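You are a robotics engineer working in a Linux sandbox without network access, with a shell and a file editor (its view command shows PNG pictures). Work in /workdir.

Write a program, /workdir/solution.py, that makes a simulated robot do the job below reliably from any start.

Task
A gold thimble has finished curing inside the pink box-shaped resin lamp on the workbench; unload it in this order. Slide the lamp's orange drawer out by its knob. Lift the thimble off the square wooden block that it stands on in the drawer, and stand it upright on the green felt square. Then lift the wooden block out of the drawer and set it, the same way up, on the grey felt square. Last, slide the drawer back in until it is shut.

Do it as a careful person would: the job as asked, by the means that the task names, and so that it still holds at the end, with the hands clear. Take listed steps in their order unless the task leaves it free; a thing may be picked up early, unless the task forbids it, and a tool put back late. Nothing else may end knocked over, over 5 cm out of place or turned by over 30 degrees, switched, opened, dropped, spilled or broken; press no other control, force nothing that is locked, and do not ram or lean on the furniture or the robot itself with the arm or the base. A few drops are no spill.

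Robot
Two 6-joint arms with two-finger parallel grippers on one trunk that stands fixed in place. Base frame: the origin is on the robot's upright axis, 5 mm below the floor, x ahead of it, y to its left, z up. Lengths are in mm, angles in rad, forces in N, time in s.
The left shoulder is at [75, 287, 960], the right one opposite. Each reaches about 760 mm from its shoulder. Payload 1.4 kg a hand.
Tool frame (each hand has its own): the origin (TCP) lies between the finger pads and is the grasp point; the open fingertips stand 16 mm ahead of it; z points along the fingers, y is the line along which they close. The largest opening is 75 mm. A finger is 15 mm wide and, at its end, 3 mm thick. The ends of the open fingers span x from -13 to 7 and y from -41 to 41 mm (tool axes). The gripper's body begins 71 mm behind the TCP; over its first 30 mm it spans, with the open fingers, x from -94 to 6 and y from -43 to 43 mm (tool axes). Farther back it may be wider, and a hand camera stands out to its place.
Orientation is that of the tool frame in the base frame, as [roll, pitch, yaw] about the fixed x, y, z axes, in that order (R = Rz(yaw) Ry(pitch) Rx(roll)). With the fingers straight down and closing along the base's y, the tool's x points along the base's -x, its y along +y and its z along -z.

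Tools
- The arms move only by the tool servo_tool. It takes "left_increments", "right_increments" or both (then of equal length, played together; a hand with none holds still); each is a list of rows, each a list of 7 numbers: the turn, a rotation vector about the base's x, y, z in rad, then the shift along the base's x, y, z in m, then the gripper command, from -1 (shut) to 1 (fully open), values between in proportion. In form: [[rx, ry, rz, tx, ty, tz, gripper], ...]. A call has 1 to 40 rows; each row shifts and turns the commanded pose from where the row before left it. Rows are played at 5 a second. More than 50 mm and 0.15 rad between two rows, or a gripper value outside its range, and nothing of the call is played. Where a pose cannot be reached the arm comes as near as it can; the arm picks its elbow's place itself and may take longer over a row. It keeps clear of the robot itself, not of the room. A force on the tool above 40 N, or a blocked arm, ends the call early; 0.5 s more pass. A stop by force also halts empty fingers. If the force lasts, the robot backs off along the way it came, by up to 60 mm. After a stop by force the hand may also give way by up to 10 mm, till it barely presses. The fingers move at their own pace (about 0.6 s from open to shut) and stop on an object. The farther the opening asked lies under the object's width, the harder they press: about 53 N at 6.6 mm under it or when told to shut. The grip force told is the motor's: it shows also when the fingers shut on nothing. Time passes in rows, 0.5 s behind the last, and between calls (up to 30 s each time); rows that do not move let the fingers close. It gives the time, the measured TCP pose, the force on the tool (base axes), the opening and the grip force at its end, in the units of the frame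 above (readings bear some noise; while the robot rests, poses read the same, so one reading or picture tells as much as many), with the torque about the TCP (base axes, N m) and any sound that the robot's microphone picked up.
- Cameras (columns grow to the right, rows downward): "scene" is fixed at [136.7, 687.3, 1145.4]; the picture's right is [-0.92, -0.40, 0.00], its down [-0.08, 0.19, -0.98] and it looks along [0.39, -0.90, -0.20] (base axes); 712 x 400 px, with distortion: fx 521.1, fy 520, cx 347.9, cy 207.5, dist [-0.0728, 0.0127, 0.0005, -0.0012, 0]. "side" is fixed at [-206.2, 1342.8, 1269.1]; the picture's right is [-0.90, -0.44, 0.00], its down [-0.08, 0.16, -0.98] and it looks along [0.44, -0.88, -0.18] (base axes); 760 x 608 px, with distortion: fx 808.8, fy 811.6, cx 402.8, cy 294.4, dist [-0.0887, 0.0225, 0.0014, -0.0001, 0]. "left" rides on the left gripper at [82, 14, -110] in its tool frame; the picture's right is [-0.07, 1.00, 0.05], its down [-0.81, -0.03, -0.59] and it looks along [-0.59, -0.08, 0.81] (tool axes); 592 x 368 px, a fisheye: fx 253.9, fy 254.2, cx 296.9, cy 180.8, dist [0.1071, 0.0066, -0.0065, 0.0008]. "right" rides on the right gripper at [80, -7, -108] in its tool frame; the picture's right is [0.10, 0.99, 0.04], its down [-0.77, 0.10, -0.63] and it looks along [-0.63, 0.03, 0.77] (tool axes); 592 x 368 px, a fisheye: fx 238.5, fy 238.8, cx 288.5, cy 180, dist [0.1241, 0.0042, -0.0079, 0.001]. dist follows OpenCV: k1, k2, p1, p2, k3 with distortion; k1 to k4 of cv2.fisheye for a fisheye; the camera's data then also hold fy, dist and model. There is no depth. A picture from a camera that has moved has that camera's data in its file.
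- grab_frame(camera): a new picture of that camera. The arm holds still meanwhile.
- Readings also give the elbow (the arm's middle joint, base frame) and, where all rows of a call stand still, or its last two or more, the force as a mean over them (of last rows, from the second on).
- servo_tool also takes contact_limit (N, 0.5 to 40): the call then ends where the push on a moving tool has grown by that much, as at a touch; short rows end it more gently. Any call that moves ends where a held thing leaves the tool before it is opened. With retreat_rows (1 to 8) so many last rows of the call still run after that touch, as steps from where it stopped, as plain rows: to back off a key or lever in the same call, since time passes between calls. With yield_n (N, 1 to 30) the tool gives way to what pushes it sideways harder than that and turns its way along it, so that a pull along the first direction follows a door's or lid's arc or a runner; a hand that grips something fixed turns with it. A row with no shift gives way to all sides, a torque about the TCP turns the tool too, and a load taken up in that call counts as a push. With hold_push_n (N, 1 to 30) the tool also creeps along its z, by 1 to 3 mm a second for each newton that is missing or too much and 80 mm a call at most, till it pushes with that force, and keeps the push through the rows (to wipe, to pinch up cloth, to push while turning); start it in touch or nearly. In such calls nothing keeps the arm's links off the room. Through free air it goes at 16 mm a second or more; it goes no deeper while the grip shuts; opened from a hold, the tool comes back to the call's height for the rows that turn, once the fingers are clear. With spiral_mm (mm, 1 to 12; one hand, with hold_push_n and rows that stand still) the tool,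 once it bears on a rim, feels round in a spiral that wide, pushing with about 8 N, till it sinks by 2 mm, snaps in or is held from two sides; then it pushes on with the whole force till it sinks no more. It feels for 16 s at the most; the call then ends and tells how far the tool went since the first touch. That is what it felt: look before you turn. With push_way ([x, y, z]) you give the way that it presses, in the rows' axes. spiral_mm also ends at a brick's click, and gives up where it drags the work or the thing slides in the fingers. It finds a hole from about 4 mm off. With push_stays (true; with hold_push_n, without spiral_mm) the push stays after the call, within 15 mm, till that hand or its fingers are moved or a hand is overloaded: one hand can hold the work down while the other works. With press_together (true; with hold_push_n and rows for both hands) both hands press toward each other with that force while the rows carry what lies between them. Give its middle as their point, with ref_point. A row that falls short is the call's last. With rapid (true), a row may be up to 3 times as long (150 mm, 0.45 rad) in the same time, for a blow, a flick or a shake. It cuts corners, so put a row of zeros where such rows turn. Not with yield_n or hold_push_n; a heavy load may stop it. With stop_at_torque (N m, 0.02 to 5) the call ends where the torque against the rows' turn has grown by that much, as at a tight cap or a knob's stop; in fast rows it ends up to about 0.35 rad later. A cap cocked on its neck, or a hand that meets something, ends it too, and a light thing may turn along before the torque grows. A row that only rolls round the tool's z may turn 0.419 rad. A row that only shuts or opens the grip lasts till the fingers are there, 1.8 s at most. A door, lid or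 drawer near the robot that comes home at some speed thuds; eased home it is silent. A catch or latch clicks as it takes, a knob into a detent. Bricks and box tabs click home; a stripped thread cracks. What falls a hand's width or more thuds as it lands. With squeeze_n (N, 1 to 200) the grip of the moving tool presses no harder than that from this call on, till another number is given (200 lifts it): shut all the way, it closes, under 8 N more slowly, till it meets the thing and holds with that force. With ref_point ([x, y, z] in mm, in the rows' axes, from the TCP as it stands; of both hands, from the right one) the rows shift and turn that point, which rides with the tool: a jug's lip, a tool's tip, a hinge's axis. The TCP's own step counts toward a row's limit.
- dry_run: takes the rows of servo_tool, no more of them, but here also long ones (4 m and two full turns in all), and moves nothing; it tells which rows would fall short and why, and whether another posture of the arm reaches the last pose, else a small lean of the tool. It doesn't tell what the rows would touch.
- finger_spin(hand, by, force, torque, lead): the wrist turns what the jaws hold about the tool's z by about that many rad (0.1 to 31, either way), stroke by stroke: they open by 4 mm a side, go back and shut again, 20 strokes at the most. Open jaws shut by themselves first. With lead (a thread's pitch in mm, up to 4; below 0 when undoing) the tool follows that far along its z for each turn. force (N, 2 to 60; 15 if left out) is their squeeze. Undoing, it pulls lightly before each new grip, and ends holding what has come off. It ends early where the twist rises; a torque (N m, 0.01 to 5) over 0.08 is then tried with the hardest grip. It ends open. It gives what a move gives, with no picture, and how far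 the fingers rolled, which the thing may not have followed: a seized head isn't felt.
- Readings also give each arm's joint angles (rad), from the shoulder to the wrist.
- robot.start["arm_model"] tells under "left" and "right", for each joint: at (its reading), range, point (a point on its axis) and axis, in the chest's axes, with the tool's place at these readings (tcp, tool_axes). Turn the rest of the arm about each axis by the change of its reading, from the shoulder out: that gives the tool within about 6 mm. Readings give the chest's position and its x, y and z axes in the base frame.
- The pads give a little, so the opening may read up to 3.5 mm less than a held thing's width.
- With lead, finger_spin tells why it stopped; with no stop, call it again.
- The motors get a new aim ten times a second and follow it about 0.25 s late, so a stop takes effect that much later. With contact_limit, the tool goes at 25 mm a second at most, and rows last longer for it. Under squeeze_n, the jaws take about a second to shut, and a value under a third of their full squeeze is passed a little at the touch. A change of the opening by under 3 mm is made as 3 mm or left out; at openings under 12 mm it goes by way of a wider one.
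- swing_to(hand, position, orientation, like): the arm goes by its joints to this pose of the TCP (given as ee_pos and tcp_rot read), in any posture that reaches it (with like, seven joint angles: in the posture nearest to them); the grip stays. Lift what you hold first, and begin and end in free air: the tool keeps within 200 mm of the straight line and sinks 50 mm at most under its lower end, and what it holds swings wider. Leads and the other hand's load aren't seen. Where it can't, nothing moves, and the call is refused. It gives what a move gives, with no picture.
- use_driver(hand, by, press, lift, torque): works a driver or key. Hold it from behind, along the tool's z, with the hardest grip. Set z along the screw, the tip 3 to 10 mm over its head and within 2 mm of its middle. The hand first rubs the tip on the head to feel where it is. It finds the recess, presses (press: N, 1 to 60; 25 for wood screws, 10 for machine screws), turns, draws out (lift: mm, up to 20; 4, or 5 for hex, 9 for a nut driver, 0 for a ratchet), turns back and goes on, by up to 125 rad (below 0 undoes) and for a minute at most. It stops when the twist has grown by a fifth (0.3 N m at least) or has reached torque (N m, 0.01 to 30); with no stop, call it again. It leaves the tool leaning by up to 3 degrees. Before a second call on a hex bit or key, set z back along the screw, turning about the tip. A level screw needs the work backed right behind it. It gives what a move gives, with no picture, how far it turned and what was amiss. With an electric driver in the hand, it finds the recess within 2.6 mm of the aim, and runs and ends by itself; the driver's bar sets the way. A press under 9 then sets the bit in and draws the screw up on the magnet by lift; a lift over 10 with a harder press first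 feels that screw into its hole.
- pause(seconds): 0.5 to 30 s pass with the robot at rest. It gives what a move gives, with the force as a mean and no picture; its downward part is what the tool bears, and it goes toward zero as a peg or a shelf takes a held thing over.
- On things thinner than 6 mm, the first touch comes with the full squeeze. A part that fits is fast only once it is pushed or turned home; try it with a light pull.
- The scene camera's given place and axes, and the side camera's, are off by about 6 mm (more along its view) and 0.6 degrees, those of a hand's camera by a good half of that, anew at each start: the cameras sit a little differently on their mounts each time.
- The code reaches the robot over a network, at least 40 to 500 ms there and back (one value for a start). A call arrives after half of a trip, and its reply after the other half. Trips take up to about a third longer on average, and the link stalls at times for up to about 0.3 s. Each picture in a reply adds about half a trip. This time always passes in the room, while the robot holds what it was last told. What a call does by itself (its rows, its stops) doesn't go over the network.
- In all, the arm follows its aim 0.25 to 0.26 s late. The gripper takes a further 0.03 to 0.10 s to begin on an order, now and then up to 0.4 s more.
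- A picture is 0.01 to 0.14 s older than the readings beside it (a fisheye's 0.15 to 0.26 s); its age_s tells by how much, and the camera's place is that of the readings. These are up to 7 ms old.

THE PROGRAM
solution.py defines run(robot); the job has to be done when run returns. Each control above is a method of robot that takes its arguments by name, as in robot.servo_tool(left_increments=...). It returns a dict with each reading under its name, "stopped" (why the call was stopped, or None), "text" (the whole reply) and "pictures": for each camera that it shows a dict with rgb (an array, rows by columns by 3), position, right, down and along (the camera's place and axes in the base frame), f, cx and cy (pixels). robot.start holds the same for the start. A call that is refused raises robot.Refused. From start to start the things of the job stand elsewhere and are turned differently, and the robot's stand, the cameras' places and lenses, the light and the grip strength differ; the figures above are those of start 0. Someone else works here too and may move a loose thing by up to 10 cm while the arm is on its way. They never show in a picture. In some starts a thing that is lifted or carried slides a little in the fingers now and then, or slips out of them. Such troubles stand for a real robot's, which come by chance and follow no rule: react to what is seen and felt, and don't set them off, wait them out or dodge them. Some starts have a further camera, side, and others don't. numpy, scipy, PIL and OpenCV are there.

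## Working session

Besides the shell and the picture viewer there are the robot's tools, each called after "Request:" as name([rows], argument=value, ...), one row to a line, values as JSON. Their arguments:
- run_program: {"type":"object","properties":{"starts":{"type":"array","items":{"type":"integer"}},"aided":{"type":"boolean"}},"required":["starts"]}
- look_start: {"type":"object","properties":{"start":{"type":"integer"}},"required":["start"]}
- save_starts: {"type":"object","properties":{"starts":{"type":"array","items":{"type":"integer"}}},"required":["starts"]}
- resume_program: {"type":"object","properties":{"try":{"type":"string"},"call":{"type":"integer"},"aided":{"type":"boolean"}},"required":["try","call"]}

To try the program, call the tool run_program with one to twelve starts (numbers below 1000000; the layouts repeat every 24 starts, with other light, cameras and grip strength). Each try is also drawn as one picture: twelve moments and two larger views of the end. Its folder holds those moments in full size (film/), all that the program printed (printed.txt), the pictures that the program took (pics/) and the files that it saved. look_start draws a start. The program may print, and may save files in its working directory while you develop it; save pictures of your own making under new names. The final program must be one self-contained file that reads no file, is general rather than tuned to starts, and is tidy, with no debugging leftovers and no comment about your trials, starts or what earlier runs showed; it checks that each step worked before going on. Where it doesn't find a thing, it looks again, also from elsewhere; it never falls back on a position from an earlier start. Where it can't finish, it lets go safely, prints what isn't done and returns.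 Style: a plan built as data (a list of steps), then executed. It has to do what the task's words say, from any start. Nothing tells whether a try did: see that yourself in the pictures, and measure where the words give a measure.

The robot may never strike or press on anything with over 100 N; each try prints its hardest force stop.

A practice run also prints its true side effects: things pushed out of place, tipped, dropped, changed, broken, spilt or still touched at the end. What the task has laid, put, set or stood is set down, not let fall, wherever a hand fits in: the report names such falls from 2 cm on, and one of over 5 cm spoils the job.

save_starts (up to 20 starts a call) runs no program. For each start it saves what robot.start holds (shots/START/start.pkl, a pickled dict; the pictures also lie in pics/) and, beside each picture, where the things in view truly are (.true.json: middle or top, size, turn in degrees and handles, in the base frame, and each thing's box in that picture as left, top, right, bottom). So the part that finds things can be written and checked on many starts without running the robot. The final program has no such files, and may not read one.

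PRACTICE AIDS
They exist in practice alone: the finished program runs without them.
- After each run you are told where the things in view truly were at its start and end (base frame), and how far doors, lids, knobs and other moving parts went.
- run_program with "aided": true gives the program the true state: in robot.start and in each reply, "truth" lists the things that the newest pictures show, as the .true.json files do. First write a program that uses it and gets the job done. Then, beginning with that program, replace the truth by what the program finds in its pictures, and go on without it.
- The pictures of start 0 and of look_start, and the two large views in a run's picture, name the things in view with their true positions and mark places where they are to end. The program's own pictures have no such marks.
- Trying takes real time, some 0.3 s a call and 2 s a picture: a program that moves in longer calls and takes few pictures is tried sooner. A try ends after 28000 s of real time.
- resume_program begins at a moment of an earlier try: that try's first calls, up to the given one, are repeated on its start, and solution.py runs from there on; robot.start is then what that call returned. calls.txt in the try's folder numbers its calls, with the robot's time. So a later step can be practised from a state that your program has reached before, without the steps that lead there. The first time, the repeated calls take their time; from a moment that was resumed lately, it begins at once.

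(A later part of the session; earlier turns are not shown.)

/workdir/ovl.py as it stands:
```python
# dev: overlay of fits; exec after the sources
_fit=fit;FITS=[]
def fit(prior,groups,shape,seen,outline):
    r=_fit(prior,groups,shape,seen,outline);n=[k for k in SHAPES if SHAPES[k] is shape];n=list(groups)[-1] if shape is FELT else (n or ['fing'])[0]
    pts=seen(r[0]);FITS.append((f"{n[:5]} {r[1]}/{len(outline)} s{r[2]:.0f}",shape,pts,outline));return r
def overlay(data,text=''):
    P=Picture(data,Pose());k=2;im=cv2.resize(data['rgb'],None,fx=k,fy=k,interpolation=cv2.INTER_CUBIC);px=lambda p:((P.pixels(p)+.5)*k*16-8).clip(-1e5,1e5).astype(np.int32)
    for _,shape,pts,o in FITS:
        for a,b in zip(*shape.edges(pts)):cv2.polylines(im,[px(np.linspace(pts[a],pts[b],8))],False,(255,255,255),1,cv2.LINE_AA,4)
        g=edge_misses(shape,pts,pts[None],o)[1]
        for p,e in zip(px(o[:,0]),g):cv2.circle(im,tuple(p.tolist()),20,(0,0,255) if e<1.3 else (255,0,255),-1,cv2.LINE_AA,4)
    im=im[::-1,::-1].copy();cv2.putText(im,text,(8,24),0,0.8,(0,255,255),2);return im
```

```bash
cd /workdir && cat build.sh && ls && wc -l src/*.py
```

```text
#!/bin/sh
cd /workdir
if [ "$1" = dev ]; then cat src/*.py ovl.py dev.py $2 > solution.py; else cat src/*.py > solution.py; fi
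python -m py_compile solution.py && wc -l solution.py
__pycache__
a1.py
a2.py
a3.py
a4.py
a5.py
a6.py
a7.py
a8.py
build.sh
cal.py
cam.py
col.py
data.py
dev.py
drop.py
drop2.py
drop3.py
drop4.py
drop5.py
ds.py
ds2.py
e1.py
ed.py
exp2.py
explib.py
f.sh
fm.py
fr.py
g.sh
gm.py
gold1.py
h.sh
i.sh
k1.py
k2.py
k3.py
kin.py
lag.py
lag2.py
lag3.py
lag4.pkl
lag4.py
lag5.py
ly.py
m.png
m2.png
marks.py
mk.py
mont.py
off1.py
old
ov
ovl.py
pale.py
pics
plantest.py
pnp.pkl
po.py
po2.py
po3.py
po4.py
po5.py
reach.py
replay.py
rt.py
rt2.py
runs
sg.py
sh2.py
shots
show.py
shp.py
sl.py
solution.py
src
src_012
src_015
src_019
src_022
src_023
src_025
src_030
src_033
st.py
start0
summ.py
t1.py
tr.py
v.sh
zoom.py
  103 src/10_base.py
   52 src/15_shapes.py
  173 src/20_picture.py
  120 src/30_arm.py
  339 src/40_scene.py
  227 src/50_plan.py
  419 src/60_job.py
 1433 total
```

```bash
cd /workdir && cat src/10_base.py src/15_shapes.py src/20_picture.py
```

```text
"""Unload the resin lamp: drawer out, thimble onto the green felt, block onto the grey felt, drawer shut.

The hands' cameras guide every move: one Kalman filter lays models of the things on their outlines in the pictures,
and so learns both where the things are and how far each hand is off its readings. The lamp stands loose, so the left
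hand steadies it while the right one works the drawer. The steps are listed in PLAN, at the end of this file.
"""

from functools import cached_property
from itertools import combinations, product

import cv2
import numpy as np
from scipy.ndimage import gaussian_filter1d, map_coordinates
from scipy.spatial.transform import Rotation

X, Y, Z = np.eye(3)
DEG = np.pi / 180


class Failed(Exception):
    """A step did not come about."""


# ---------------------------------------------------------------- geometry

def turn(vector):
    """Rotation matrix of a rotation vector."""
    return cv2.Rodrigues(np.asarray(vector, float))[0]


def turn_between(start, end):
    """Rotation vector, in base axes, that leads from one orientation to another."""
    return Rotation.from_matrix(end @ start.T).as_rotvec()


def unit(vectors):
    return vectors / (np.linalg.norm(vectors, axis=-1, keepdims=True) + 1e-12)


def heading(vector):
    return np.arctan2(vector[1], vector[0]) / DEG


def hand_axes(pitch, yaw):
    """Tool axes with the fingers raised by pitch from straight down, pointing along yaw (degrees)."""
    return turn(Z * yaw * DEG) @ turn(-Y * pitch * DEG) @ np.diag([-1.0, 1.0, -1.0])


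class Pose:
    """A frame; `@` chains it with another frame or applies it to points."""

    def __init__(self, position=(0, 0, 0), axes=np.eye(3)):
        self.position, self.axes = np.asarray(position, float), axes

    def __matmul__(self, other):
        if isinstance(other, Pose):
            return Pose(self @ other.position, self.axes @ other.axes)
        return np.asarray(other) @ self.axes.T + self.position

    def inverse(self):
        return Pose(-self.position @ self.axes, self.axes.T)

    def moved(self, shift):
        return Pose(self.position + shift, self.axes)

    def toward(self, other, share):
        return Pose(self.position + share * (other.position - self.position),
                    turn(share * turn_between(self.axes, other.axes)) @ self.axes)


def lying(pose):
    return pose.axes[2, 2] < 0.7


def path(poses, stride):
    """Poses on the straight lines through these, at most `stride` mm (or stride / 300 rad) apart."""
    steps = poses[:1]
    for start, end in zip(poses, poses[1:]):
        length = max(np.linalg.norm(end.position - start.position),
                     300 * np.linalg.norm(turn_between(start.axes, end.axes)))
        steps += [start.toward(end, share) for share in np.linspace(0, 1, int(length / stride) + 2)[1:]]
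    return steps


def corners(low, high):
    return np.array([[x, y, z] for x in (low[0], high[0]) for y in (low[1], high[1])
                     for z in (low[2], high[2])], float)


def lathe(profile, count=20):
    """Points of a body that is round about z, from (radius, height) pairs."""
    angles = np.arange(count) * 2 * np.pi / count
    return np.vstack([np.c_[r * np.cos(angles), r * np.sin(angles), np.full(count, h)] for r, h in profile])


def silhouette(points):
    """Indices of the points, given in a camera's axes, that go round a convex body's outline."""
    ahead = unit(unit(points).sum(0))
    side = unit(np.cross(ahead, Y))
    flat = points @ np.c_[side, np.cross(ahead, side)] / np.maximum(points @ ahead, 1)[:, None]
    return cv2.convexHull((flat * 1000).astype(np.float32), clockwise=True, returnPoints=False)[:, 0]


# ---------------------------------------------------------------- shapes (mm)

class Shape:
    """Convex parts whose outlines bound a colour region; the last `holes` of them lie outside it."""

    def __init__(self, *parts, holes=0):
        self.points = np.vstack(parts)
        self.parts = np.split(np.arange(len(self.points)), np.cumsum([len(part) for part in parts])[:-1])
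        self.senses = [1] * (len(parts) - holes) + [-1] * holes

    def edges(self, seen):
        """Start and end indices of the outline's edges, for the points as a camera sees them."""
        loops = [part[silhouette(seen[part])][::sense] for part, sense in zip(self.parts, self.senses)]
        return np.concatenate(loops), np.concatenate([np.roll(loop, -1) for loop in loops])


# The lamp's frame lies on the bench under the shut drawer's knob, x into the lamp, y to the left.
# The drawer's frame slides with the knob. Every other thing's frame is the middle of its foot.
KNOB = np.array([1.4, 0, 34.3])
NEST = np.array([76, 0, 13.0])
NEST_RIM_WIDTH = 65
FRONT_PLATE = ([21.5, -71.2, 8.2], [23.7, 71.2, 58.4])
HOUSING = ([25, -91, 0], [187, 91, 90])
BLOCK = ([-25, -25, 0], [25, 25, 24])
TRAY = ([22, -72, 7], [160, 72, 13])
PATCH = ([-39, -39, 0], [39, 39, 6])
BENCH = ([250, -500, -50], [850, 500, 0])
LYING_TILT = 99    # degrees from upright, of the tapered thimble on its side
FINGERTIP = np.array([6.0, 0, 16])
FINGER_OUTLINE = np.array([[-34.1, 0, -21.6], [-6.7, 0, 14.8], [4.9, 0, 16], [5.8, 2.6, 16],
                           [6.3, 7.3, -12.2], [6.3, 14.3, -29]])
BLOCK_EDGES = np.array([np.linspace(a, b, 11)[1::2] for a, b in combinations(corners(*BLOCK), 2)
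                        if (a != b).sum() == 1])
BLOCK_INSIDE = np.mgrid[-20:21:20, -20:21:20, 4:21:16].reshape(3, -1).T
ARC = np.c_[np.cos(np.arange(-75, 76, 25) * DEG), np.sin(np.arange(-75, 76, 25) * DEG)]
FELT = Shape(corners([-39, -39, 0], [39, 39, 4]), corners([-39, -39, 3.9], [39, 39, 4]))
SHAPES = {
    "drawer": Shape(corners(*FRONT_PLATE), lathe(ARC * (11.1, 6.2))[:, [2, 0, 1]] + KNOB,
                    lathe([(6.5, 18), (6.5, 20)])[:, [2, 0, 1]] + KNOB, holes=2),
    "lamp": Shape(corners([26.4, 22.5, 67.9], [26.5, 57.8, 82.9])),
    "green felt": FELT,
    "grey felt": FELT,
    "thimble": Shape(lathe([(9.3, 0), (9.5, 1.5), (6.9, 18.5), (4.5, 20.8), (1.5, 22.4)])),
    "block": Shape(corners(*BLOCK)),
}


def fingers(opening):
    sides = [(FINGER_OUTLINE + Y * opening / 2) * (1, side, 1) for side in (1, -1)]
    return Shape(*[line[i:i + 2] for line in sides for i in range(len(line) - 1)])


# ---------------------------------------------------------------- pictures

def grown(mask, by):
    kernel = cv2.getStructuringElement(cv2.MORPH_ELLIPSE, (2 * by + 1, 2 * by + 1))
    return cv2.dilate(mask.view(np.uint8), kernel).view(bool)


def closed(mask, by):
    return ~grown(~grown(mask, by), by)


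def regions(mask, least, most=12):
    """The largest connected parts of a mask."""
    _, labels, stats, _ = cv2.connectedComponentsWithStats(mask.view(np.uint8), connectivity=4)
    areas = stats[1:, cv2.CC_STAT_AREA]
    return [labels == i + 1 for i in np.argsort(-areas)[:most] if areas[i] >= least]


def octant(along):
    """Which of eight directions, over half a turn, a line in a picture runs in."""
    return (np.arctan2(along[..., 1], along[..., 0]) * 8 / np.pi).round().astype(int) % 8


class Picture:
    """A frame of a hand's fisheye camera. It gives outlines: rays to edge points with their outward ways."""

    def __init__(self, data, tool):
        axes = Rotation.from_matrix(np.array([data["right"], data["down"], data["along"]], float).T).as_matrix()
        self.mount = tool.inverse() @ Pose(data["position"], axes)
        self.lens = np.array([[data["f"], 0, data["cx"]], [0, data["fy"], data["cy"]], [0, 0, 1]], float)
        self.dist = np.array(data["dist"], float)
        self.rgb = cv2.GaussianBlur(np.asarray(data["rgb"], np.float32), (0, 0), 0.7)
        self.light = self.rgb.mean(2)
        hues = -np.diff(np.log(self.rgb + 6), axis=2)
        lit = hues[self.light >= np.median(self.light) / 2 + 10]
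        white = np.median(lit[abs(lit[:, 1] - np.percentile(lit[:, 1], 12)) < 0.08], 0)
        self.red, self.yellow = red, yellow = np.moveaxis(hues - white, 2, 0)
        self.wood = (self.light > 40) & (abs(red - 0.17) < 0.15) & (abs(yellow - 0.45) < 0.28)
        wood_red, wood_yellow, self.bright = np.median(np.dstack([red, yellow, self.light])[self.wood], 0)
        self.dark = (self.light < 0.5 * self.bright) & (abs(red - 0.08) < 0.3) & (abs(yellow - 0.15) < 0.35)
        self.orange = closed((red > 0.38) & (yellow > 0.1) & (red + yellow > 0.75), 2)
        rich = (yellow > wood_yellow + 0.26) & (red > -0.1) & (red < 0.45)
        warm = red > 0.03 + wood_red / 2 + 0.085 * yellow
        self.gold, self.lemon = rich & warm, rich & ~warm
        self.add_mirroring_gold(rich)

    def add_mirroring_gold(self, rich):
        """On the felt's yellow dot the gold takes on the dot's hue, but stays duller."""
        glow = self.rgb[..., 1] - self.rgb[..., 2]
        for region in regions(rich, 100):
            if self.lemon[region].mean() > 0.3:
                dull = region & (self.gold | (glow < 0.72 * np.percentile(glow[region & self.lemon], 75)))
                self.gold |= closed(~closed(~dull, 2), 7) & region

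    def pixels(self, points):
        """Pixels of points that are given in the camera's axes."""
        off = np.hypot(points[:, 0], points[:, 1]) + 1e-9
        angle = np.arctan2(off, points[:, 2])
        radius = angle * np.polyval(np.r_[self.dist[::-1], 1], np.minimum(angle, 1.4) ** 2)
        return points[:, :2] * (radius / off)[:, None] @ self.lens[:2, :2] + self.lens[:2, 2]

    def rays(self, pixels):
        """Unit rays, in the camera's axes, through pixels."""
        flat = cv2.fisheye.undistortPoints(pixels.reshape(-1, 1, 2), self.lens, self.dist).reshape(-1, 2)
        return unit(np.c_[flat, np.ones(len(flat))])

    def covered(self, points):
        """Mask of what a convex body, given in the camera's axes, covers."""
        mask = np.zeros(self.light.shape, np.uint8)
        loop = points[silhouette(points)]
        rim = np.vstack([loop + share * (np.roll(loop, 1, 0) - loop) for share in (0, 0.25, 0.5, 0.75)])
        if rim[:, 2].min() > 0:
            cv2.fillConvexPoly(mask, cv2.convexHull(self.pixels(rim).round().astype(np.int32)), 1)
        return mask.view(bool)

    def outline(self, mask, hidden, holes=False, channels=(0, 1, 2)):
        """Sub-pixel outline of a region, without the points next to something that may hide it."""
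        found = [np.zeros((0, 2, 3))]
        steps = np.arange(-3, 3.01, 0.5)
        mode = cv2.RETR_LIST if holes else cv2.RETR_EXTERNAL
        for contour in cv2.findContours(mask.astype(np.uint8), mode, cv2.CHAIN_APPROX_NONE)[0]:
            if len(contour) < 14:
                continue
            points = gaussian_filter1d(contour[:, 0].astype(float), 1.5, axis=0, mode="wrap")
            along = unit(np.roll(points, -1, 0) - np.roll(points, 1, 0))[::2]
            points, outward = points[::2], np.c_[-along[:, 1], along[:, 0]]
            probes = (points[:, None] + outward[:, None] * steps[:, None]).transpose(2, 0, 1)[::-1]
            colour = np.stack([map_coordinates(self.rgb[..., c], probes, order=1, mode="nearest")
                               for c in channels], -1)
            change = colour[:, -1] - colour[:, 0]
            slope = np.maximum(np.einsum("psc,pc->ps", np.diff(colour, axis=1), unit(change)), 0) ** 3
            shift = slope @ (steps[1:] - 0.25) / (slope.sum(1) + 1e-9)
            keep = (np.sqrt((change ** 2).mean(1)) > 8) & (abs(shift) < 2.2)
            keep &= (points > 3).all(1) & (points + 4 < mask.shape[::-1]).all(1)
            keep &= map_coordinates(hidden.view(np.uint8), probes[:, :, -1], order=0, mode="nearest") == 0
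            points = points + outward * shift[:, None]
            rays = self.rays(points)
            found.append(np.stack([rays, unit(self.rays(points + outward) - rays)], 1)[keep])
        return np.vstack(found)

    @cached_property
    def creases(self):
        """For eight directions, how plainly an edge runs that way through each pixel, from 0 to 1."""
        down, right = np.gradient(cv2.GaussianBlur(np.log(self.rgb + 10), (0, 0), 0.8), axis=(0, 1))
        slopes = np.array([np.sqrt(((down * np.cos(angle) - right * np.sin(angle)) ** 2).mean(2))
                           for angle in np.arange(8) * np.pi / 8])
        excess = (slopes - np.roll(slopes, 4, 0)).clip(0)
        return excess / (excess + 0.03)

    def block_scores(self, positions, axes):
        """For poses of the block in the camera's axes, how plainly its edges show around wooden faces."""
        points = positions[:, None] + np.vstack([BLOCK_EDGES.reshape(-1, 3), BLOCK_INSIDE]) @ axes.transpose(0, 2, 1)
        pixels = self.pixels(points.reshape(-1, 3)).reshape(len(points), -1, 2)
        framed = pixels.clip(0, np.array(self.light.shape[::-1]) - 1)
        columns, rows = np.moveaxis(framed.round().astype(int), 2, 0)
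        directions = octant(np.gradient(pixels[:, :60].reshape(-1, 12, 5, 2), axis=2).reshape(-1, 60, 2))
        edges, hidden = (rows[:, :60], columns[:, :60]), grown(self.orange | self.dark, 2)
        strengths = np.where(hidden[edges], 0.2, self.creases[(directions, *edges)]).reshape(-1, 12, 5).mean(2)
        eye, middles = -np.einsum("nc,nca->na", positions, axes), BLOCK_EDGES.mean(1)
        facing = ((eye[:, None] - middles) * np.round(middles - middles.mean(0)) > 0).any(2)
        wooden = (self.wood | self.gold | self.orange)[rows[:, 60:], columns[:, 60:]].mean(1)
        return (strengths * facing).sum(1) / facing.sum(1).clip(1) * wooden * (framed == pixels).all((1, 2))

    def best_rim(self, points):
        """How plainly a convex body's outline shows at best near its place, and the shift in pixels to there."""
        loop = self.pixels(points[silhouette(points)])
        way = np.linalg.norm(loop - np.roll(loop, 1, 0), axis=1).cumsum()
        rim = np.array([np.interp(np.arange(36) * way[-1] / 36, way, values, period=way[-1]) for values in loop.T]).T
        shifts = np.mgrid[-13:14, -13:14].reshape(2, -1).T * way[-1] / 180
        columns, rows = (rim + shifts[:, None]).transpose(2, 0, 1)
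        directions = np.tile(octant(np.roll(rim, -1, 0) - np.roll(rim, 1, 0)), (len(shifts), 1))
        scores = map_coordinates(self.creases, [directions, rows, columns], order=1).mean(1)
        return scores.max(), shifts[scores.argmax()]

    def stained(self, face):
        """Whether small stains show about the middle of a flat face, whose frame is given in the camera's axes."""
        pixels = self.pixels(face @ np.mgrid[-20:21, -20:21, 0:1].reshape(3, -1).T)
        blue = np.log(map_coordinates(self.rgb[..., 2], pixels.T[::-1], order=1, mode="nearest") + 6).reshape(41, 41)
        spots = cv2.GaussianBlur(blue, (0, 0), 4) - cv2.GaussianBlur(blue, (0, 0), 1.5)
        return spots[10:-10, 10:-10].max() > 0.027

    def felts(self, name, hidden):
        """Outlines that may be the green or the grey felt: a coloured dot ringed by that cloth."""
        if name == "green felt":
            dots, cloth, dimmest = self.lemon, (self.red < -0.15) & (self.yellow > 0.1), 0.2
        else:
            dots = (self.red > 0.45) & (self.yellow < -0.12)
            cloth, dimmest = (abs(self.red) < 0.2) & (abs(self.yellow) < 0.17), 0.42
        for dot in regions(dots, 30):
            ring = grown(dot, 4) & ~grown(dot, 2)
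            if cloth[ring].mean() < 0.4:
                continue
            level = np.median(self.light[ring & cloth])
            whole = cloth & (self.light > 0.55 * level) & (self.light < 1.5 * level) | grown(dot, 2)
            for region in regions(whole, 40):
                if level > dimmest * self.bright and region[dot].any():
                    yield self.outline(region, hidden | self.dark | self.gold | self.orange)

    def displays(self, near):
        """Outlines that may be the lamp's display: a cyan digit on black."""
        digit = (self.red < -0.2) & (self.yellow < 0.02) & (self.light > 0.6 * self.bright)
        whole = (self.light < 0.55 * self.bright) & (self.red + self.yellow < -0.12) | grown(digit, 2)
        for region in regions(whole & near, 60, 3):
            if 0.02 < digit[region].mean() < 0.4:
                yield self.outline(region, self.dark)

    def drawers(self):
        """Outlines that may be the drawer's orange front, which a finger may cut in two."""
        for region in regions(self.orange, 200, 4):
            joined = [part for part in regions(self.orange, 60) if (part & grown(region, 25)).any()]
            yield self.outline(np.any(joined, 0), self.dark, holes=True)
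```

```bash
cd /workdir && cat src/30_arm.py src/40_scene.py
```

```text
# ---------------------------------------------------------------- arms

FRICTION_LAG = np.array([4, 3, 2, 6, 6, 3]) * 1e-3      # rad by which a moving joint trails its command
LAG_BY_REACH = np.array([0, 16, 10, 0, 0, 0]) * 1e-6    # more of that for each mm that the arm reaches out
STIFFNESS = np.array([80, 80, 80, 10, 10, 10]) * 1e3    # N mm per rad
MOST_LEAD = 0.68                                        # rad, over all joints, by which a command may press
WIDE_OPEN = 75


class Chain:
    """Kinematics of one arm."""

    def __init__(self, model, chest):
        self.used = [i for i, (low, high) in enumerate(model["range"]) if high > low]
        self.rest, self.limits = np.array(model["at"])[self.used], np.array(model["range"])[self.used].T
        self.points = chest @ np.array(model["point"])[self.used]
        self.axes = unit(np.array(model["axis"])[self.used]) @ chest.axes.T
        self.tool = chest @ Pose(model["tcp"], Rotation.from_matrix(np.array(model["tool_axes"]).T).as_matrix())

    def links(self, joints):
        """The tool's pose, and each joint's place and axis."""
        link, points, axes = Pose(), [], []
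        for point, axis, angle in zip(self.points, self.axes, joints - self.rest):
            points.append(link @ point)
            axes.append(link.axes @ axis)
            spin = turn(axis * angle)
            link = link @ Pose(point - spin @ point, spin)
        return link @ self.tool, np.array(points), np.array(axes)

    def pose(self, joints):
        return self.links(joints)[0]

    def solve(self, goal, joints=(0, 0.8, 1.2, 0.5, 1.57, 0)):
        """Joint angles that come nearest to a pose, and whether they reach it."""
        for _ in range(25):
            tool, points, axes = self.links(joints)
            miss = np.r_[goal.position - tool.position, 200 * turn_between(tool.axes, goal.axes)]
            if np.linalg.norm(miss) < 0.05:
                break
            slopes = np.c_[np.cross(axes, tool.position - points), 200 * axes]
            change = slopes @ np.linalg.solve(slopes.T @ slopes + 25 * np.eye(6), miss)
            joints = np.clip(joints + change * min(1, 0.4 / abs(change).max()), *self.limits)
        return joints, np.linalg.norm(miss) < 0.5


class Arm:
    """One arm as its motors read it. Its command leads the soft joints by their friction and load."""

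    def __init__(self, robot, name, readings):
        self.robot, self.name, self.readings = robot, name, readings
        self.side = 1 if name == "left" else -1
        chest = Pose(readings["chest position"], np.array(readings["chest axes"], float).T)
        self.chain = Chain(readings["arm_model"][name], chest)
        self.shoulder = self.chain.points[0]
        self.command, self.asked_opening, self.resting_joints = self.pose(), WIDE_OPEN, None
        self.camera_place = self.pose().inverse() @ readings["pictures"][name]["position"]

    def read(self, what):
        return np.array(self.readings[f"{self.name}_{what}"], float)

    def pose(self):
        return Pose(self.read("ee_pos"), Rotation.from_euler("xyz", self.read("tcp_rot")).as_matrix())

    def joints(self):
        return self.chain.solve(self.pose(), self.read("joint angles")[self.chain.used])[0]

    def play(self, commands, stride=40, **options):
        """Lead the command through these poses."""
        poses = path([self.command] + list(commands), stride)
        grip = 2 * self.asked_opening / WIDE_OPEN - 1
        rows = [np.r_[turn_between(a.axes, b.axes), (b.position - a.position) / 1000, grip].tolist()
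                for a, b in zip(poses, poses[1:])]
        for first in range(0, len(rows), 40):
            reply = self.robot.servo_tool(**{f"{self.name}_increments": rows[first:first + 40]}, **options)
            self.readings.update(reply)
            if reply["stopped"]:
                self.command = self.pose()
                raise Failed(reply["stopped"])
        self.command = poses[-1]

    def move(self, goals, stride):
        """Go through free air, in straight lines at `stride` mm a row, to where the joints read these angles."""
        joints, commands = self.joints(), []
        lag = self.chain.solve(self.command, joints)[0] - joints
        for goal in goals:
            line = path([self.chain.pose(joints), self.chain.pose(goal)], stride)
            for pose, blend in zip(line[1:], np.linspace(joints, goal, len(line))[1:]):
                onward = self.chain.solve(Pose(pose.position, self.chain.pose(blend).axes), blend)[0]
                most = FRICTION_LAG + LAG_BY_REACH * np.linalg.norm((pose.position - self.shoulder)[:2])
                lag, joints = np.clip(lag + 2.5 * (onward - joints), -most, most), onward
                commands.append(self.chain.pose(joints + lag))
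        self.resting_joints = None
        self.play(commands)
        if np.linalg.norm(self.pose().position - self.command.position) > 50:
            self.command = self.pose()
            raise Failed(f"the {self.name} hand has stopped short")

    def trim(self, joints):
        """Correct the reckoned command if a move through free air has ended far from these joint angles."""
        goal, pose = self.chain.pose(joints), self.pose()
        shift, spin = pose.position - goal.position, turn_between(goal.axes, pose.axes)
        if np.linalg.norm(shift) > 5 or np.linalg.norm(spin) > 1.5 * DEG:
            self.command = Pose(self.command.position + shift, turn(spin) @ self.command.axes)

    def press(self, force):
        """Let the fingertips, where they rest, bear on something with this force."""
        if self.resting_joints is None:
            self.resting_joints = self.joints()
        tool, points, axes = self.chain.links(self.resting_joints)
        lead = np.cross(axes, tool @ FINGERTIP - points) @ force / STIFFNESS
        strained = self.resting_joints + lead / max(1, abs(lead).sum() / MOST_LEAD)
        present = self.chain.solve(self.command, self.resting_joints)[0]
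        count = int(abs(strained - present).sum() / 0.07) + 2
        self.play(map(self.chain.pose, np.linspace(present, strained, count)[1:]))

    def grip(self, opening, **options):
        self.asked_opening = min(opening, WIDE_OPEN)
        self.play([self.command] * 5, **options)


# ---------------------------------------------------------------- where things are

PIXEL = 1 / 250    # rad
SUPPORTS = [("block", BLOCK), ("drawer", TRAY), ("green felt", PATCH), ("grey felt", PATCH), ("bench", BENCH)]
CLEARLY_SEEN = {"thimble": 0.5, "block": 0.3}
UPRIGHT_IN_DOUBT = 0.03    # score by which a thimble has to look more like lying than like standing
THIMBLE_POSTURES = [np.eye(3)] + [turn(Z * yaw * DEG) @ turn(Y * LYING_TILT * DEG) for yaw in range(0, 360, 20)]


class Belief:
    """A Gaussian over named groups of numbers (mm and degrees)."""

    def __init__(self, slots, mean, spread):
        self.slots, self.mean, self.spread = slots, mean, spread

    @classmethod
    def of(cls, deviations):
        ends = np.cumsum([len(values) for values in deviations.values()])
        slots = dict(zip(deviations, np.split(np.arange(ends[-1]), ends[:-1])))
        return cls(slots, np.zeros(ends[-1]), np.diag(np.concatenate(list(deviations.values())) ** 2.0))

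    def __getitem__(self, name):
        return self.mean[self.slots[name]]

    def deviations(self, name):
        return np.sqrt(np.diag(self.spread)[self.slots[name]])

    def at(self, mean):
        return Belief(self.slots, mean, self.spread)

    def reset(self, name, values, deviations):
        """This belief with one group set anew."""
        slot, mean, spread = self.slots[name], self.mean.copy(), self.spread.copy()
        spread[slot] = spread[:, slot] = 0
        mean[slot], spread[slot, slot] = values, np.square(deviations)
        return Belief(self.slots, mean, spread)

    def loosened(self, name, deviations):
        """This belief with one group less certain."""
        slot, spread = self.slots[name], self.spread.copy()
        spread[slot, slot] += np.square(deviations)
        return Belief(self.slots, self.mean, spread)


def edge_misses(shape, points, slopes, outline):
    """Pair outline points with a shape's edges: their offsets and distances in pixels, and the offsets' slopes."""
    first, second = shape.edges(points)
    rays, outward = outline[:, 0], outline[:, 1]
    normals = np.cross(points[first], points[second])
    lengths = np.linalg.norm(normals, axis=1) + 1e-9
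    normals /= lengths[:, None]
    offsets = rays @ normals.T
    beyond = np.maximum(rays @ np.cross(unit(points[first]), normals).T,
                        rays @ np.cross(normals, unit(points[second])).T).clip(0)
    gaps, skew = np.hypot(offsets, beyond) / PIXEL, 1 - outward @ normals.T
    edge = (gaps + 60 * (skew - 0.15).clip(0)).argmin(1)
    pairs = np.arange(len(rays)), edge
    rows = (np.einsum("spc,pc->ps", slopes[:, first[edge]], np.cross(points[second[edge]], rays))
            + np.einsum("spc,pc->ps", slopes[:, second[edge]], np.cross(rays, points[first[edge]])))
    return offsets[pairs] / PIXEL, gaps[pairs], rows / lengths[edge, None] / PIXEL


def fit(prior, groups, shape, seen, outline):
    """Kalman update that lays a shape on an outline. `seen` gives its points in the camera's axes for a belief.

    Returns the new belief, how many outline points agree with it, and how surprising it is.
    """
    free = np.concatenate([prior.slots[name] for name in groups])
    firmness = np.linalg.inv(prior.spread[np.ix_(free, free)])
    carry = prior.spread[:, free] @ firmness
    change = np.zeros(len(free))
    for tolerances in ((30, 20), (12, 8, 5), (4, 3, 2), (1.5, 1.5, 1.5)):
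        base, mean = change, prior.mean + carry @ change
        points = seen(prior.at(mean))
        slopes = np.array([(seen(prior.at(mean + 0.01 * nudge)) - points) / 0.01 for nudge in np.eye(len(mean))[free]])
        for tolerance in tolerances:
            offsets, gaps, rows = edge_misses(shape, points + np.tensordot(change - base, slopes, 1), slopes, outline)
            weights = 1 / (1 + (gaps / tolerance) ** 2) ** 2 / (tolerance * max(1.5, len(outline) / 50))
            total = firmness + rows.T @ (rows * weights[:, None])
            change = change - np.linalg.solve(total, firmness @ change + rows.T @ (weights * offsets))
    spread = prior.spread + carry @ (np.linalg.inv(total) - prior.spread[np.ix_(free, free)]) @ carry.T
    belief = Belief(prior.slots, prior.mean + carry @ change, (spread + spread.T) / 2)
    return belief, int((gaps < 1.3).sum()), change @ firmness @ change


class Scene:
    """Where the things are, and how far each hand and its camera are off their readings."""

    PLAY = [0.12, 0.12, 0.12, 0.25, 0.35, 0.35]
    ANYWHERE = [150, 150, 40]

    def __init__(self, robot, arms):
        self.robot, self.arms = robot, arms
        deviations = {"bench": [40], "lamp": self.ANYWHERE, "slide": [1], "green felt": self.ANYWHERE,
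                      "grey felt": self.ANYWHERE, "block": [2, 2, 0.5, 0.1, 0.1, 2],
                      "thimble": [6, 6, 0.5, 0.1, 0.1, 0.1], "thimble size": [6, 6]}
        for name in arms:
            deviations.update({f"{name} joints": [1, 2.5, 2.5, 2.5, 2.5, 3.5], f"{name} sag": [1, 1, 1],
                               f"{name} play": self.PLAY, f"{name} mount": [3, 2.5, 3, 0.35, 0.35, 0.35]})
        self.belief = Belief.of(deviations)
        self.belief.mean[self.belief.slots["bench"]] = robot.start["chest position"][2] - 100
        self.carrier = {"thimble": "drawer", "block": "drawer"}
        self.seat = {"thimble": Pose(NEST + Z * BLOCK[1][2]), "block": Pose(NEST)}
        self.found, self.lost = set(), set()
        self.looked_from = {name: arm.joints() for name, arm in arms.items()}

    @property
    def slide(self):
        return self.belief["slide"][0]

    def joint_error(self, arm, joints, belief):
        points = arm.chain.links(joints)[1]
        levers = np.linalg.norm((points[5] - points[1:4])[:, :2], axis=1) / 300
        sag = np.r_[0, belief[f"{arm.name} sag"] * levers, 0, 0]
        return (belief[f"{arm.name} joints"] + belief[f"{arm.name} play"] + sag) * DEG

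    def joints_for(self, arm, goal, elbow_bend):
        """What the joints have to read for the hand to be truly at a pose; None if that is too near their limits."""
        true, reached = arm.chain.solve(goal)
        joints = true - self.joint_error(arm, true - self.joint_error(arm, true, self.belief), self.belief)
        spare = np.minimum(joints - arm.chain.limits[0], arm.chain.limits[1] - joints).min()
        return joints if reached and joints[2] > elbow_bend and spare > elbow_bend - 0.38 else None

    def pose(self, name, belief=None, joints=None):
        """The frame of a thing or a hand."""
        belief = belief or self.belief
        if name in self.arms:
            arm = self.arms[name]
            joints = arm.joints() if joints is None else joints
            return arm.chain.pose(joints + self.joint_error(arm, joints, belief))
        if name == "bench":
            return Pose(Z * belief["bench"])
        if name == "drawer":
            return self.pose("lamp", belief) @ Pose(-X * belief["slide"])
        values = belief[name]
        if name in self.carrier:
            seat, carrier = self.seat[name], self.pose(self.carrier[name], belief, joints)
            return carrier @ Pose(seat.position + values[:3], turn(values[3:] * DEG) @ seat.axes)
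        return Pose(np.r_[values[:2], belief["bench"]], turn(Z * values[2] * DEG))

    def relative(self, name, frame):
        return self.pose(frame).inverse() @ self.pose(name)

    def groups(self, name):
        """The groups of the belief that the frame of a thing or a hand hangs on."""
        if name in self.arms:
            return [f"{name} {part}" for part in ("joints", "sag", "play", "mount")]
        if name in self.carrier:
            return [name, "thimble size"] + self.groups(self.carrier[name])
        return ["bench", "lamp", "slide"] if name == "drawer" else ["bench", name]

    def put(self, name, carrier, pose, deviations):
        """From now on the thing rides, at this pose, with a hand or the drawer, or rests on the bench."""
        self.carrier[name], self.seat[name] = carrier, self.pose(carrier).inverse() @ pose
        self.belief = self.belief.reset(name, 0, deviations)

    def loosen(self, name, deviations):
        self.belief = self.belief.loosened(name, deviations)

    def landing(self, name, origin, ray, height):
        """Where a ray meets the middle of a thing that rests on something, and what carries the thing there."""
        for support, (low, high) in SUPPORTS:
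            frame = self.pose(support)
            spot = origin + ray * (frame.position[2] + high[2] + height - origin[2]) / min(ray[2], -1e-3)
            local = (frame.inverse() @ spot)[:2]
            if support != name and (local > low[:2]).all() and (local < high[:2]).all():
                break
        return spot, "drawer" if "drawer" in (support, self.carrier.get(support)) else "bench"

    def look(self, arm):
        """Take a picture with a hand's camera and learn from it."""
        view = View(self, arm, Picture(self.robot.grab_frame(camera=arm.name)["pictures"][arm.name], arm.pose()))
        self.belief = self.belief.reset(f"{arm.name} play", 0, self.PLAY)
        self.loosen(f"{arm.name} joints", 0.3 * np.sqrt(abs(view.joints - self.looked_from[arm.name])))
        self.looked_from[arm.name] = view.joints
        for name in ("lamp", "green felt", "grey felt"):
            self.loosen(name, [0.7, 0.7, 0.2])
        for name, carrier in self.carrier.items():
            self.loosen(name, [1.5, 0.3, 1.5, 1, 3, 1] if carrier in self.arms else [0.5, 0.5, 0, 0, 0, 0.5])
        self.loosen("slide", 0.5)
        view.learn()
        self.found |= view.sighted
        return view


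class View:
    """One picture's evidence about the scene."""

    def __init__(self, scene, arm, picture):
        self.scene, self.arm, self.picture, self.joints = scene, arm, picture, arm.joints()
        self.sighted = set()

    def mount(self, belief):
        error, mount = belief[f"{self.arm.name} mount"], self.picture.mount
        return Pose(mount.position + error[:3], turn(error[3:] * DEG) @ mount.axes)

    def camera(self, belief):
        return self.scene.pose(self.arm.name, belief, self.joints) @ self.mount(belief)

    def seen(self, name, belief, points=None, pose=None):
        """Points of a thing in the camera's axes."""
        points = SHAPES[name].points if points is None else points
        if name == "thimble":
            points = points * (1 + belief["thimble size"][[0, 0, 1]] / 100)
        return self.camera(belief).inverse() @ (pose or self.scene.pose(name, belief, self.joints)) @ points

    def around(self, name, margin):
        """Mask of the picture within a margin (mm) of where a thing should be."""
        points = SHAPES[name].points
        box = corners(points.min(0) - margin, points.max(0) + margin)
        return self.picture.covered(self.seen(name, self.scene.belief, box))

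    def match(self, name, outline, prior=None, least=20, share=0.5):
        """Take an outline for this thing if it fits, and learn from it."""
        if len(outline) < least:
            return False
        groups = dict.fromkeys(self.scene.groups(self.arm.name) + self.scene.groups(name))
        belief, agreeing, surprise = fit(prior or self.scene.belief, groups, SHAPES[name],
                                         lambda belief: self.seen(name, belief), outline)
        good = agreeing >= max(least, share * len(outline)) and surprise < 45
        if good:
            self.scene.belief = belief
            self.sighted.add(name)
        return good

    def spot(self, outline, height):
        """Where an outline's middle is if it is at this height over the bench; None if that is out of the work area."""
        camera = self.camera(self.scene.belief)
        ray = camera.axes @ outline[:, 0].sum(0)
        if ray[2] < 0:
            spot = camera.position + ray * (self.scene.belief["bench"][0] + height - camera.position[2]) / ray[2]
            if 250 < spot[0] < 850 and abs(spot[1]) < 480:
                return spot
        return None

    def locate(self, name, group, outlines, height, share):
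        """Find a thing that stands on the bench: where it was, or else wherever it is now."""
        scene, outlines = self.scene, list(outlines)
        if name in scene.found and any(self.match(name, outline) for outline in outlines):
            return True
        for outline in outlines:
            spot = self.spot(outline, height)
            if spot is not None:
                start = scene.belief[group] + np.r_[(spot - scene.pose(name).position)[:2], 0]
                prior = scene.belief.reset(group, start, scene.ANYWHERE).loosened("slide", 10 * (name == "drawer"))
                if self.match(name, outline, prior, 26, share):
                    return True
        return False

    def learn_mount(self):
        """Correct the camera's place on the hand by the outline of the empty fingers."""
        opening = self.arm.read("grip_width")
        if opening < 30 or self.arm.asked_opening < 30:
            return
        shape, scene = fingers(opening), self.scene
        points = self.mount(scene.belief).inverse() @ shape.points
        near = grown(np.any([self.picture.covered(half) for half in np.split(points, 2)], 0), 14)
        outline = self.picture.outline(self.picture.dark, ~near, holes=True)
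        if len(outline) > 60:
            belief, agreeing, surprise = fit(scene.belief, [f"{self.arm.name} mount"], shape,
                                             lambda belief: self.mount(belief).inverse() @ shape.points, outline)
            if agreeing > 90 and surprise < 45:
                scene.belief = belief

    def thimble_guesses(self, near, radius):
        """For each posture, how well the thimble's outline shows round a gold patch near a place, and its pose."""
        scene, picture, camera = self.scene, self.picture, self.camera(self.scene.belief)

        def posed(pixel, axes):
            middle = scene.landing("thimble", camera.position, camera.axes @ picture.rays(pixel)[0], 9.5)[0]
            return Pose(middle - 9.5 * axes[:, 2], axes)

        def guess(pixel, axes):
            score, shift = picture.best_rim(self.seen("thimble", scene.belief, pose=posed(pixel, axes)))
            pose = posed(pixel + shift, axes)
            return score + UPRIGHT_IN_DOUBT * (not lying(pose)), pose

        patches = [[(0, None)] * len(THIMBLE_POSTURES)]
        for region in regions(closed(picture.gold, 3), 40):
            pixel = np.argwhere(region).mean(0)[::-1].copy()
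            upright = posed(pixel, np.eye(3))
            if np.linalg.norm(upright.position - near) < 3 * radius:
                cover = picture.covered(self.seen("thimble", scene.belief, pose=upright))
                if (cover & region).sum() > 0.25 * (cover | region).sum():
                    patches.append([guess(pixel, axes) for axes in THIMBLE_POSTURES])
        return max(patches, key=lambda guesses: max(score for score, _ in guesses))

    def block_guess(self, pose, deviations, count):
        """How well the block's edges show at best near a pose, in front of the lamp, and its pose there."""
        to_camera, to_lamp = self.camera(self.scene.belief).inverse(), self.scene.pose("lamp").inverse()
        random = np.random.default_rng(0)
        changes = random.normal(size=(count, 6)) * deviations
        for step in (4, 2.5, 1.5, 0.8, 0.4, 0):
            positions = pose.position + changes[:, :3]
            axes = Rotation.from_rotvec(changes[:, 3:] * DEG).as_matrix() @ pose.axes
            scores = self.picture.block_scores(to_camera @ positions, to_camera.axes @ axes)
            scores *= (to_lamp @ positions)[:, 0] < HOUSING[0][0]
            best = np.argsort(0.004 * ((changes / deviations) ** 2).sum(1) - scores)[:40]
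            guess = scores[best[0]], Pose(positions[best[0]], axes[best[0]])
            changes = changes[best].repeat(20, 0) + random.normal(size=(800, 6)) * np.minimum(step, deviations / 2)
        return guess

    def guesses(self, name, near, radius):
        """(Score, pose) for each posture, upright first, that a thing may have within about this radius of a place."""
        if name == "thimble":
            return self.thimble_guesses(near, radius)
        foot = self.scene.landing(name, near, -Z, 1)[0]
        return [self.block_guess(Pose(foot), np.array([radius, radius, min(radius / 15, 4), 2, 2, 90]), 400 * radius)]

    def shows_upright(self, name):
        """Whether a thing is seen where it should be, and looks upright."""
        scores = [score for score, _ in self.guesses(name, self.scene.pose(name).position, 8)]
        return name in self.sighted and np.argmax(scores) == 0

    def learn_block(self, hidden):
        deviations = np.hypot(self.scene.belief.deviations("block"), [2, 2, 1, 0.3, 0.3, 1])
        score, pose = self.block_guess(self.scene.pose("block"), deviations, 800)
        if score > CLEARLY_SEEN["block"]:
            region = self.picture.covered(self.seen("block", self.scene.belief, pose=pose))
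            self.match("block", self.picture.outline(region, hidden), least=12)

    def learn(self):
        scene, picture = self.scene, self.picture
        self.learn_mount()
        self.locate("drawer", "lamp", picture.drawers(), KNOB[2], share=0.65)
        for name in ("green felt", "grey felt"):
            self.locate(name, name, picture.felts(name, self.around("block", 3)), PATCH[1][2], share=0.78)
        if "drawer" in self.sighted | scene.found:
            any(self.match("lamp", outline, least=12) for outline in picture.displays(self.around("lamp", 40)))
        hidden = picture.dark | grown(picture.orange, 3)
        in_the_open = ["bench"] + ["drawer"] * bool(scene.slide > 60)
        if scene.carrier["thimble"] in in_the_open + [self.arm.name] and "thimble" not in scene.lost:
            near = self.around("thimble", 8)
            for region in regions(picture.gold & near, 40, 1):
                self.match("thimble", picture.outline(region, hidden | ~near, channels=[2]), least=12)
        if scene.carrier["block"] in in_the_open and "block" not in scene.lost:
            self.learn_block(hidden | self.around("thimble", 2))
```

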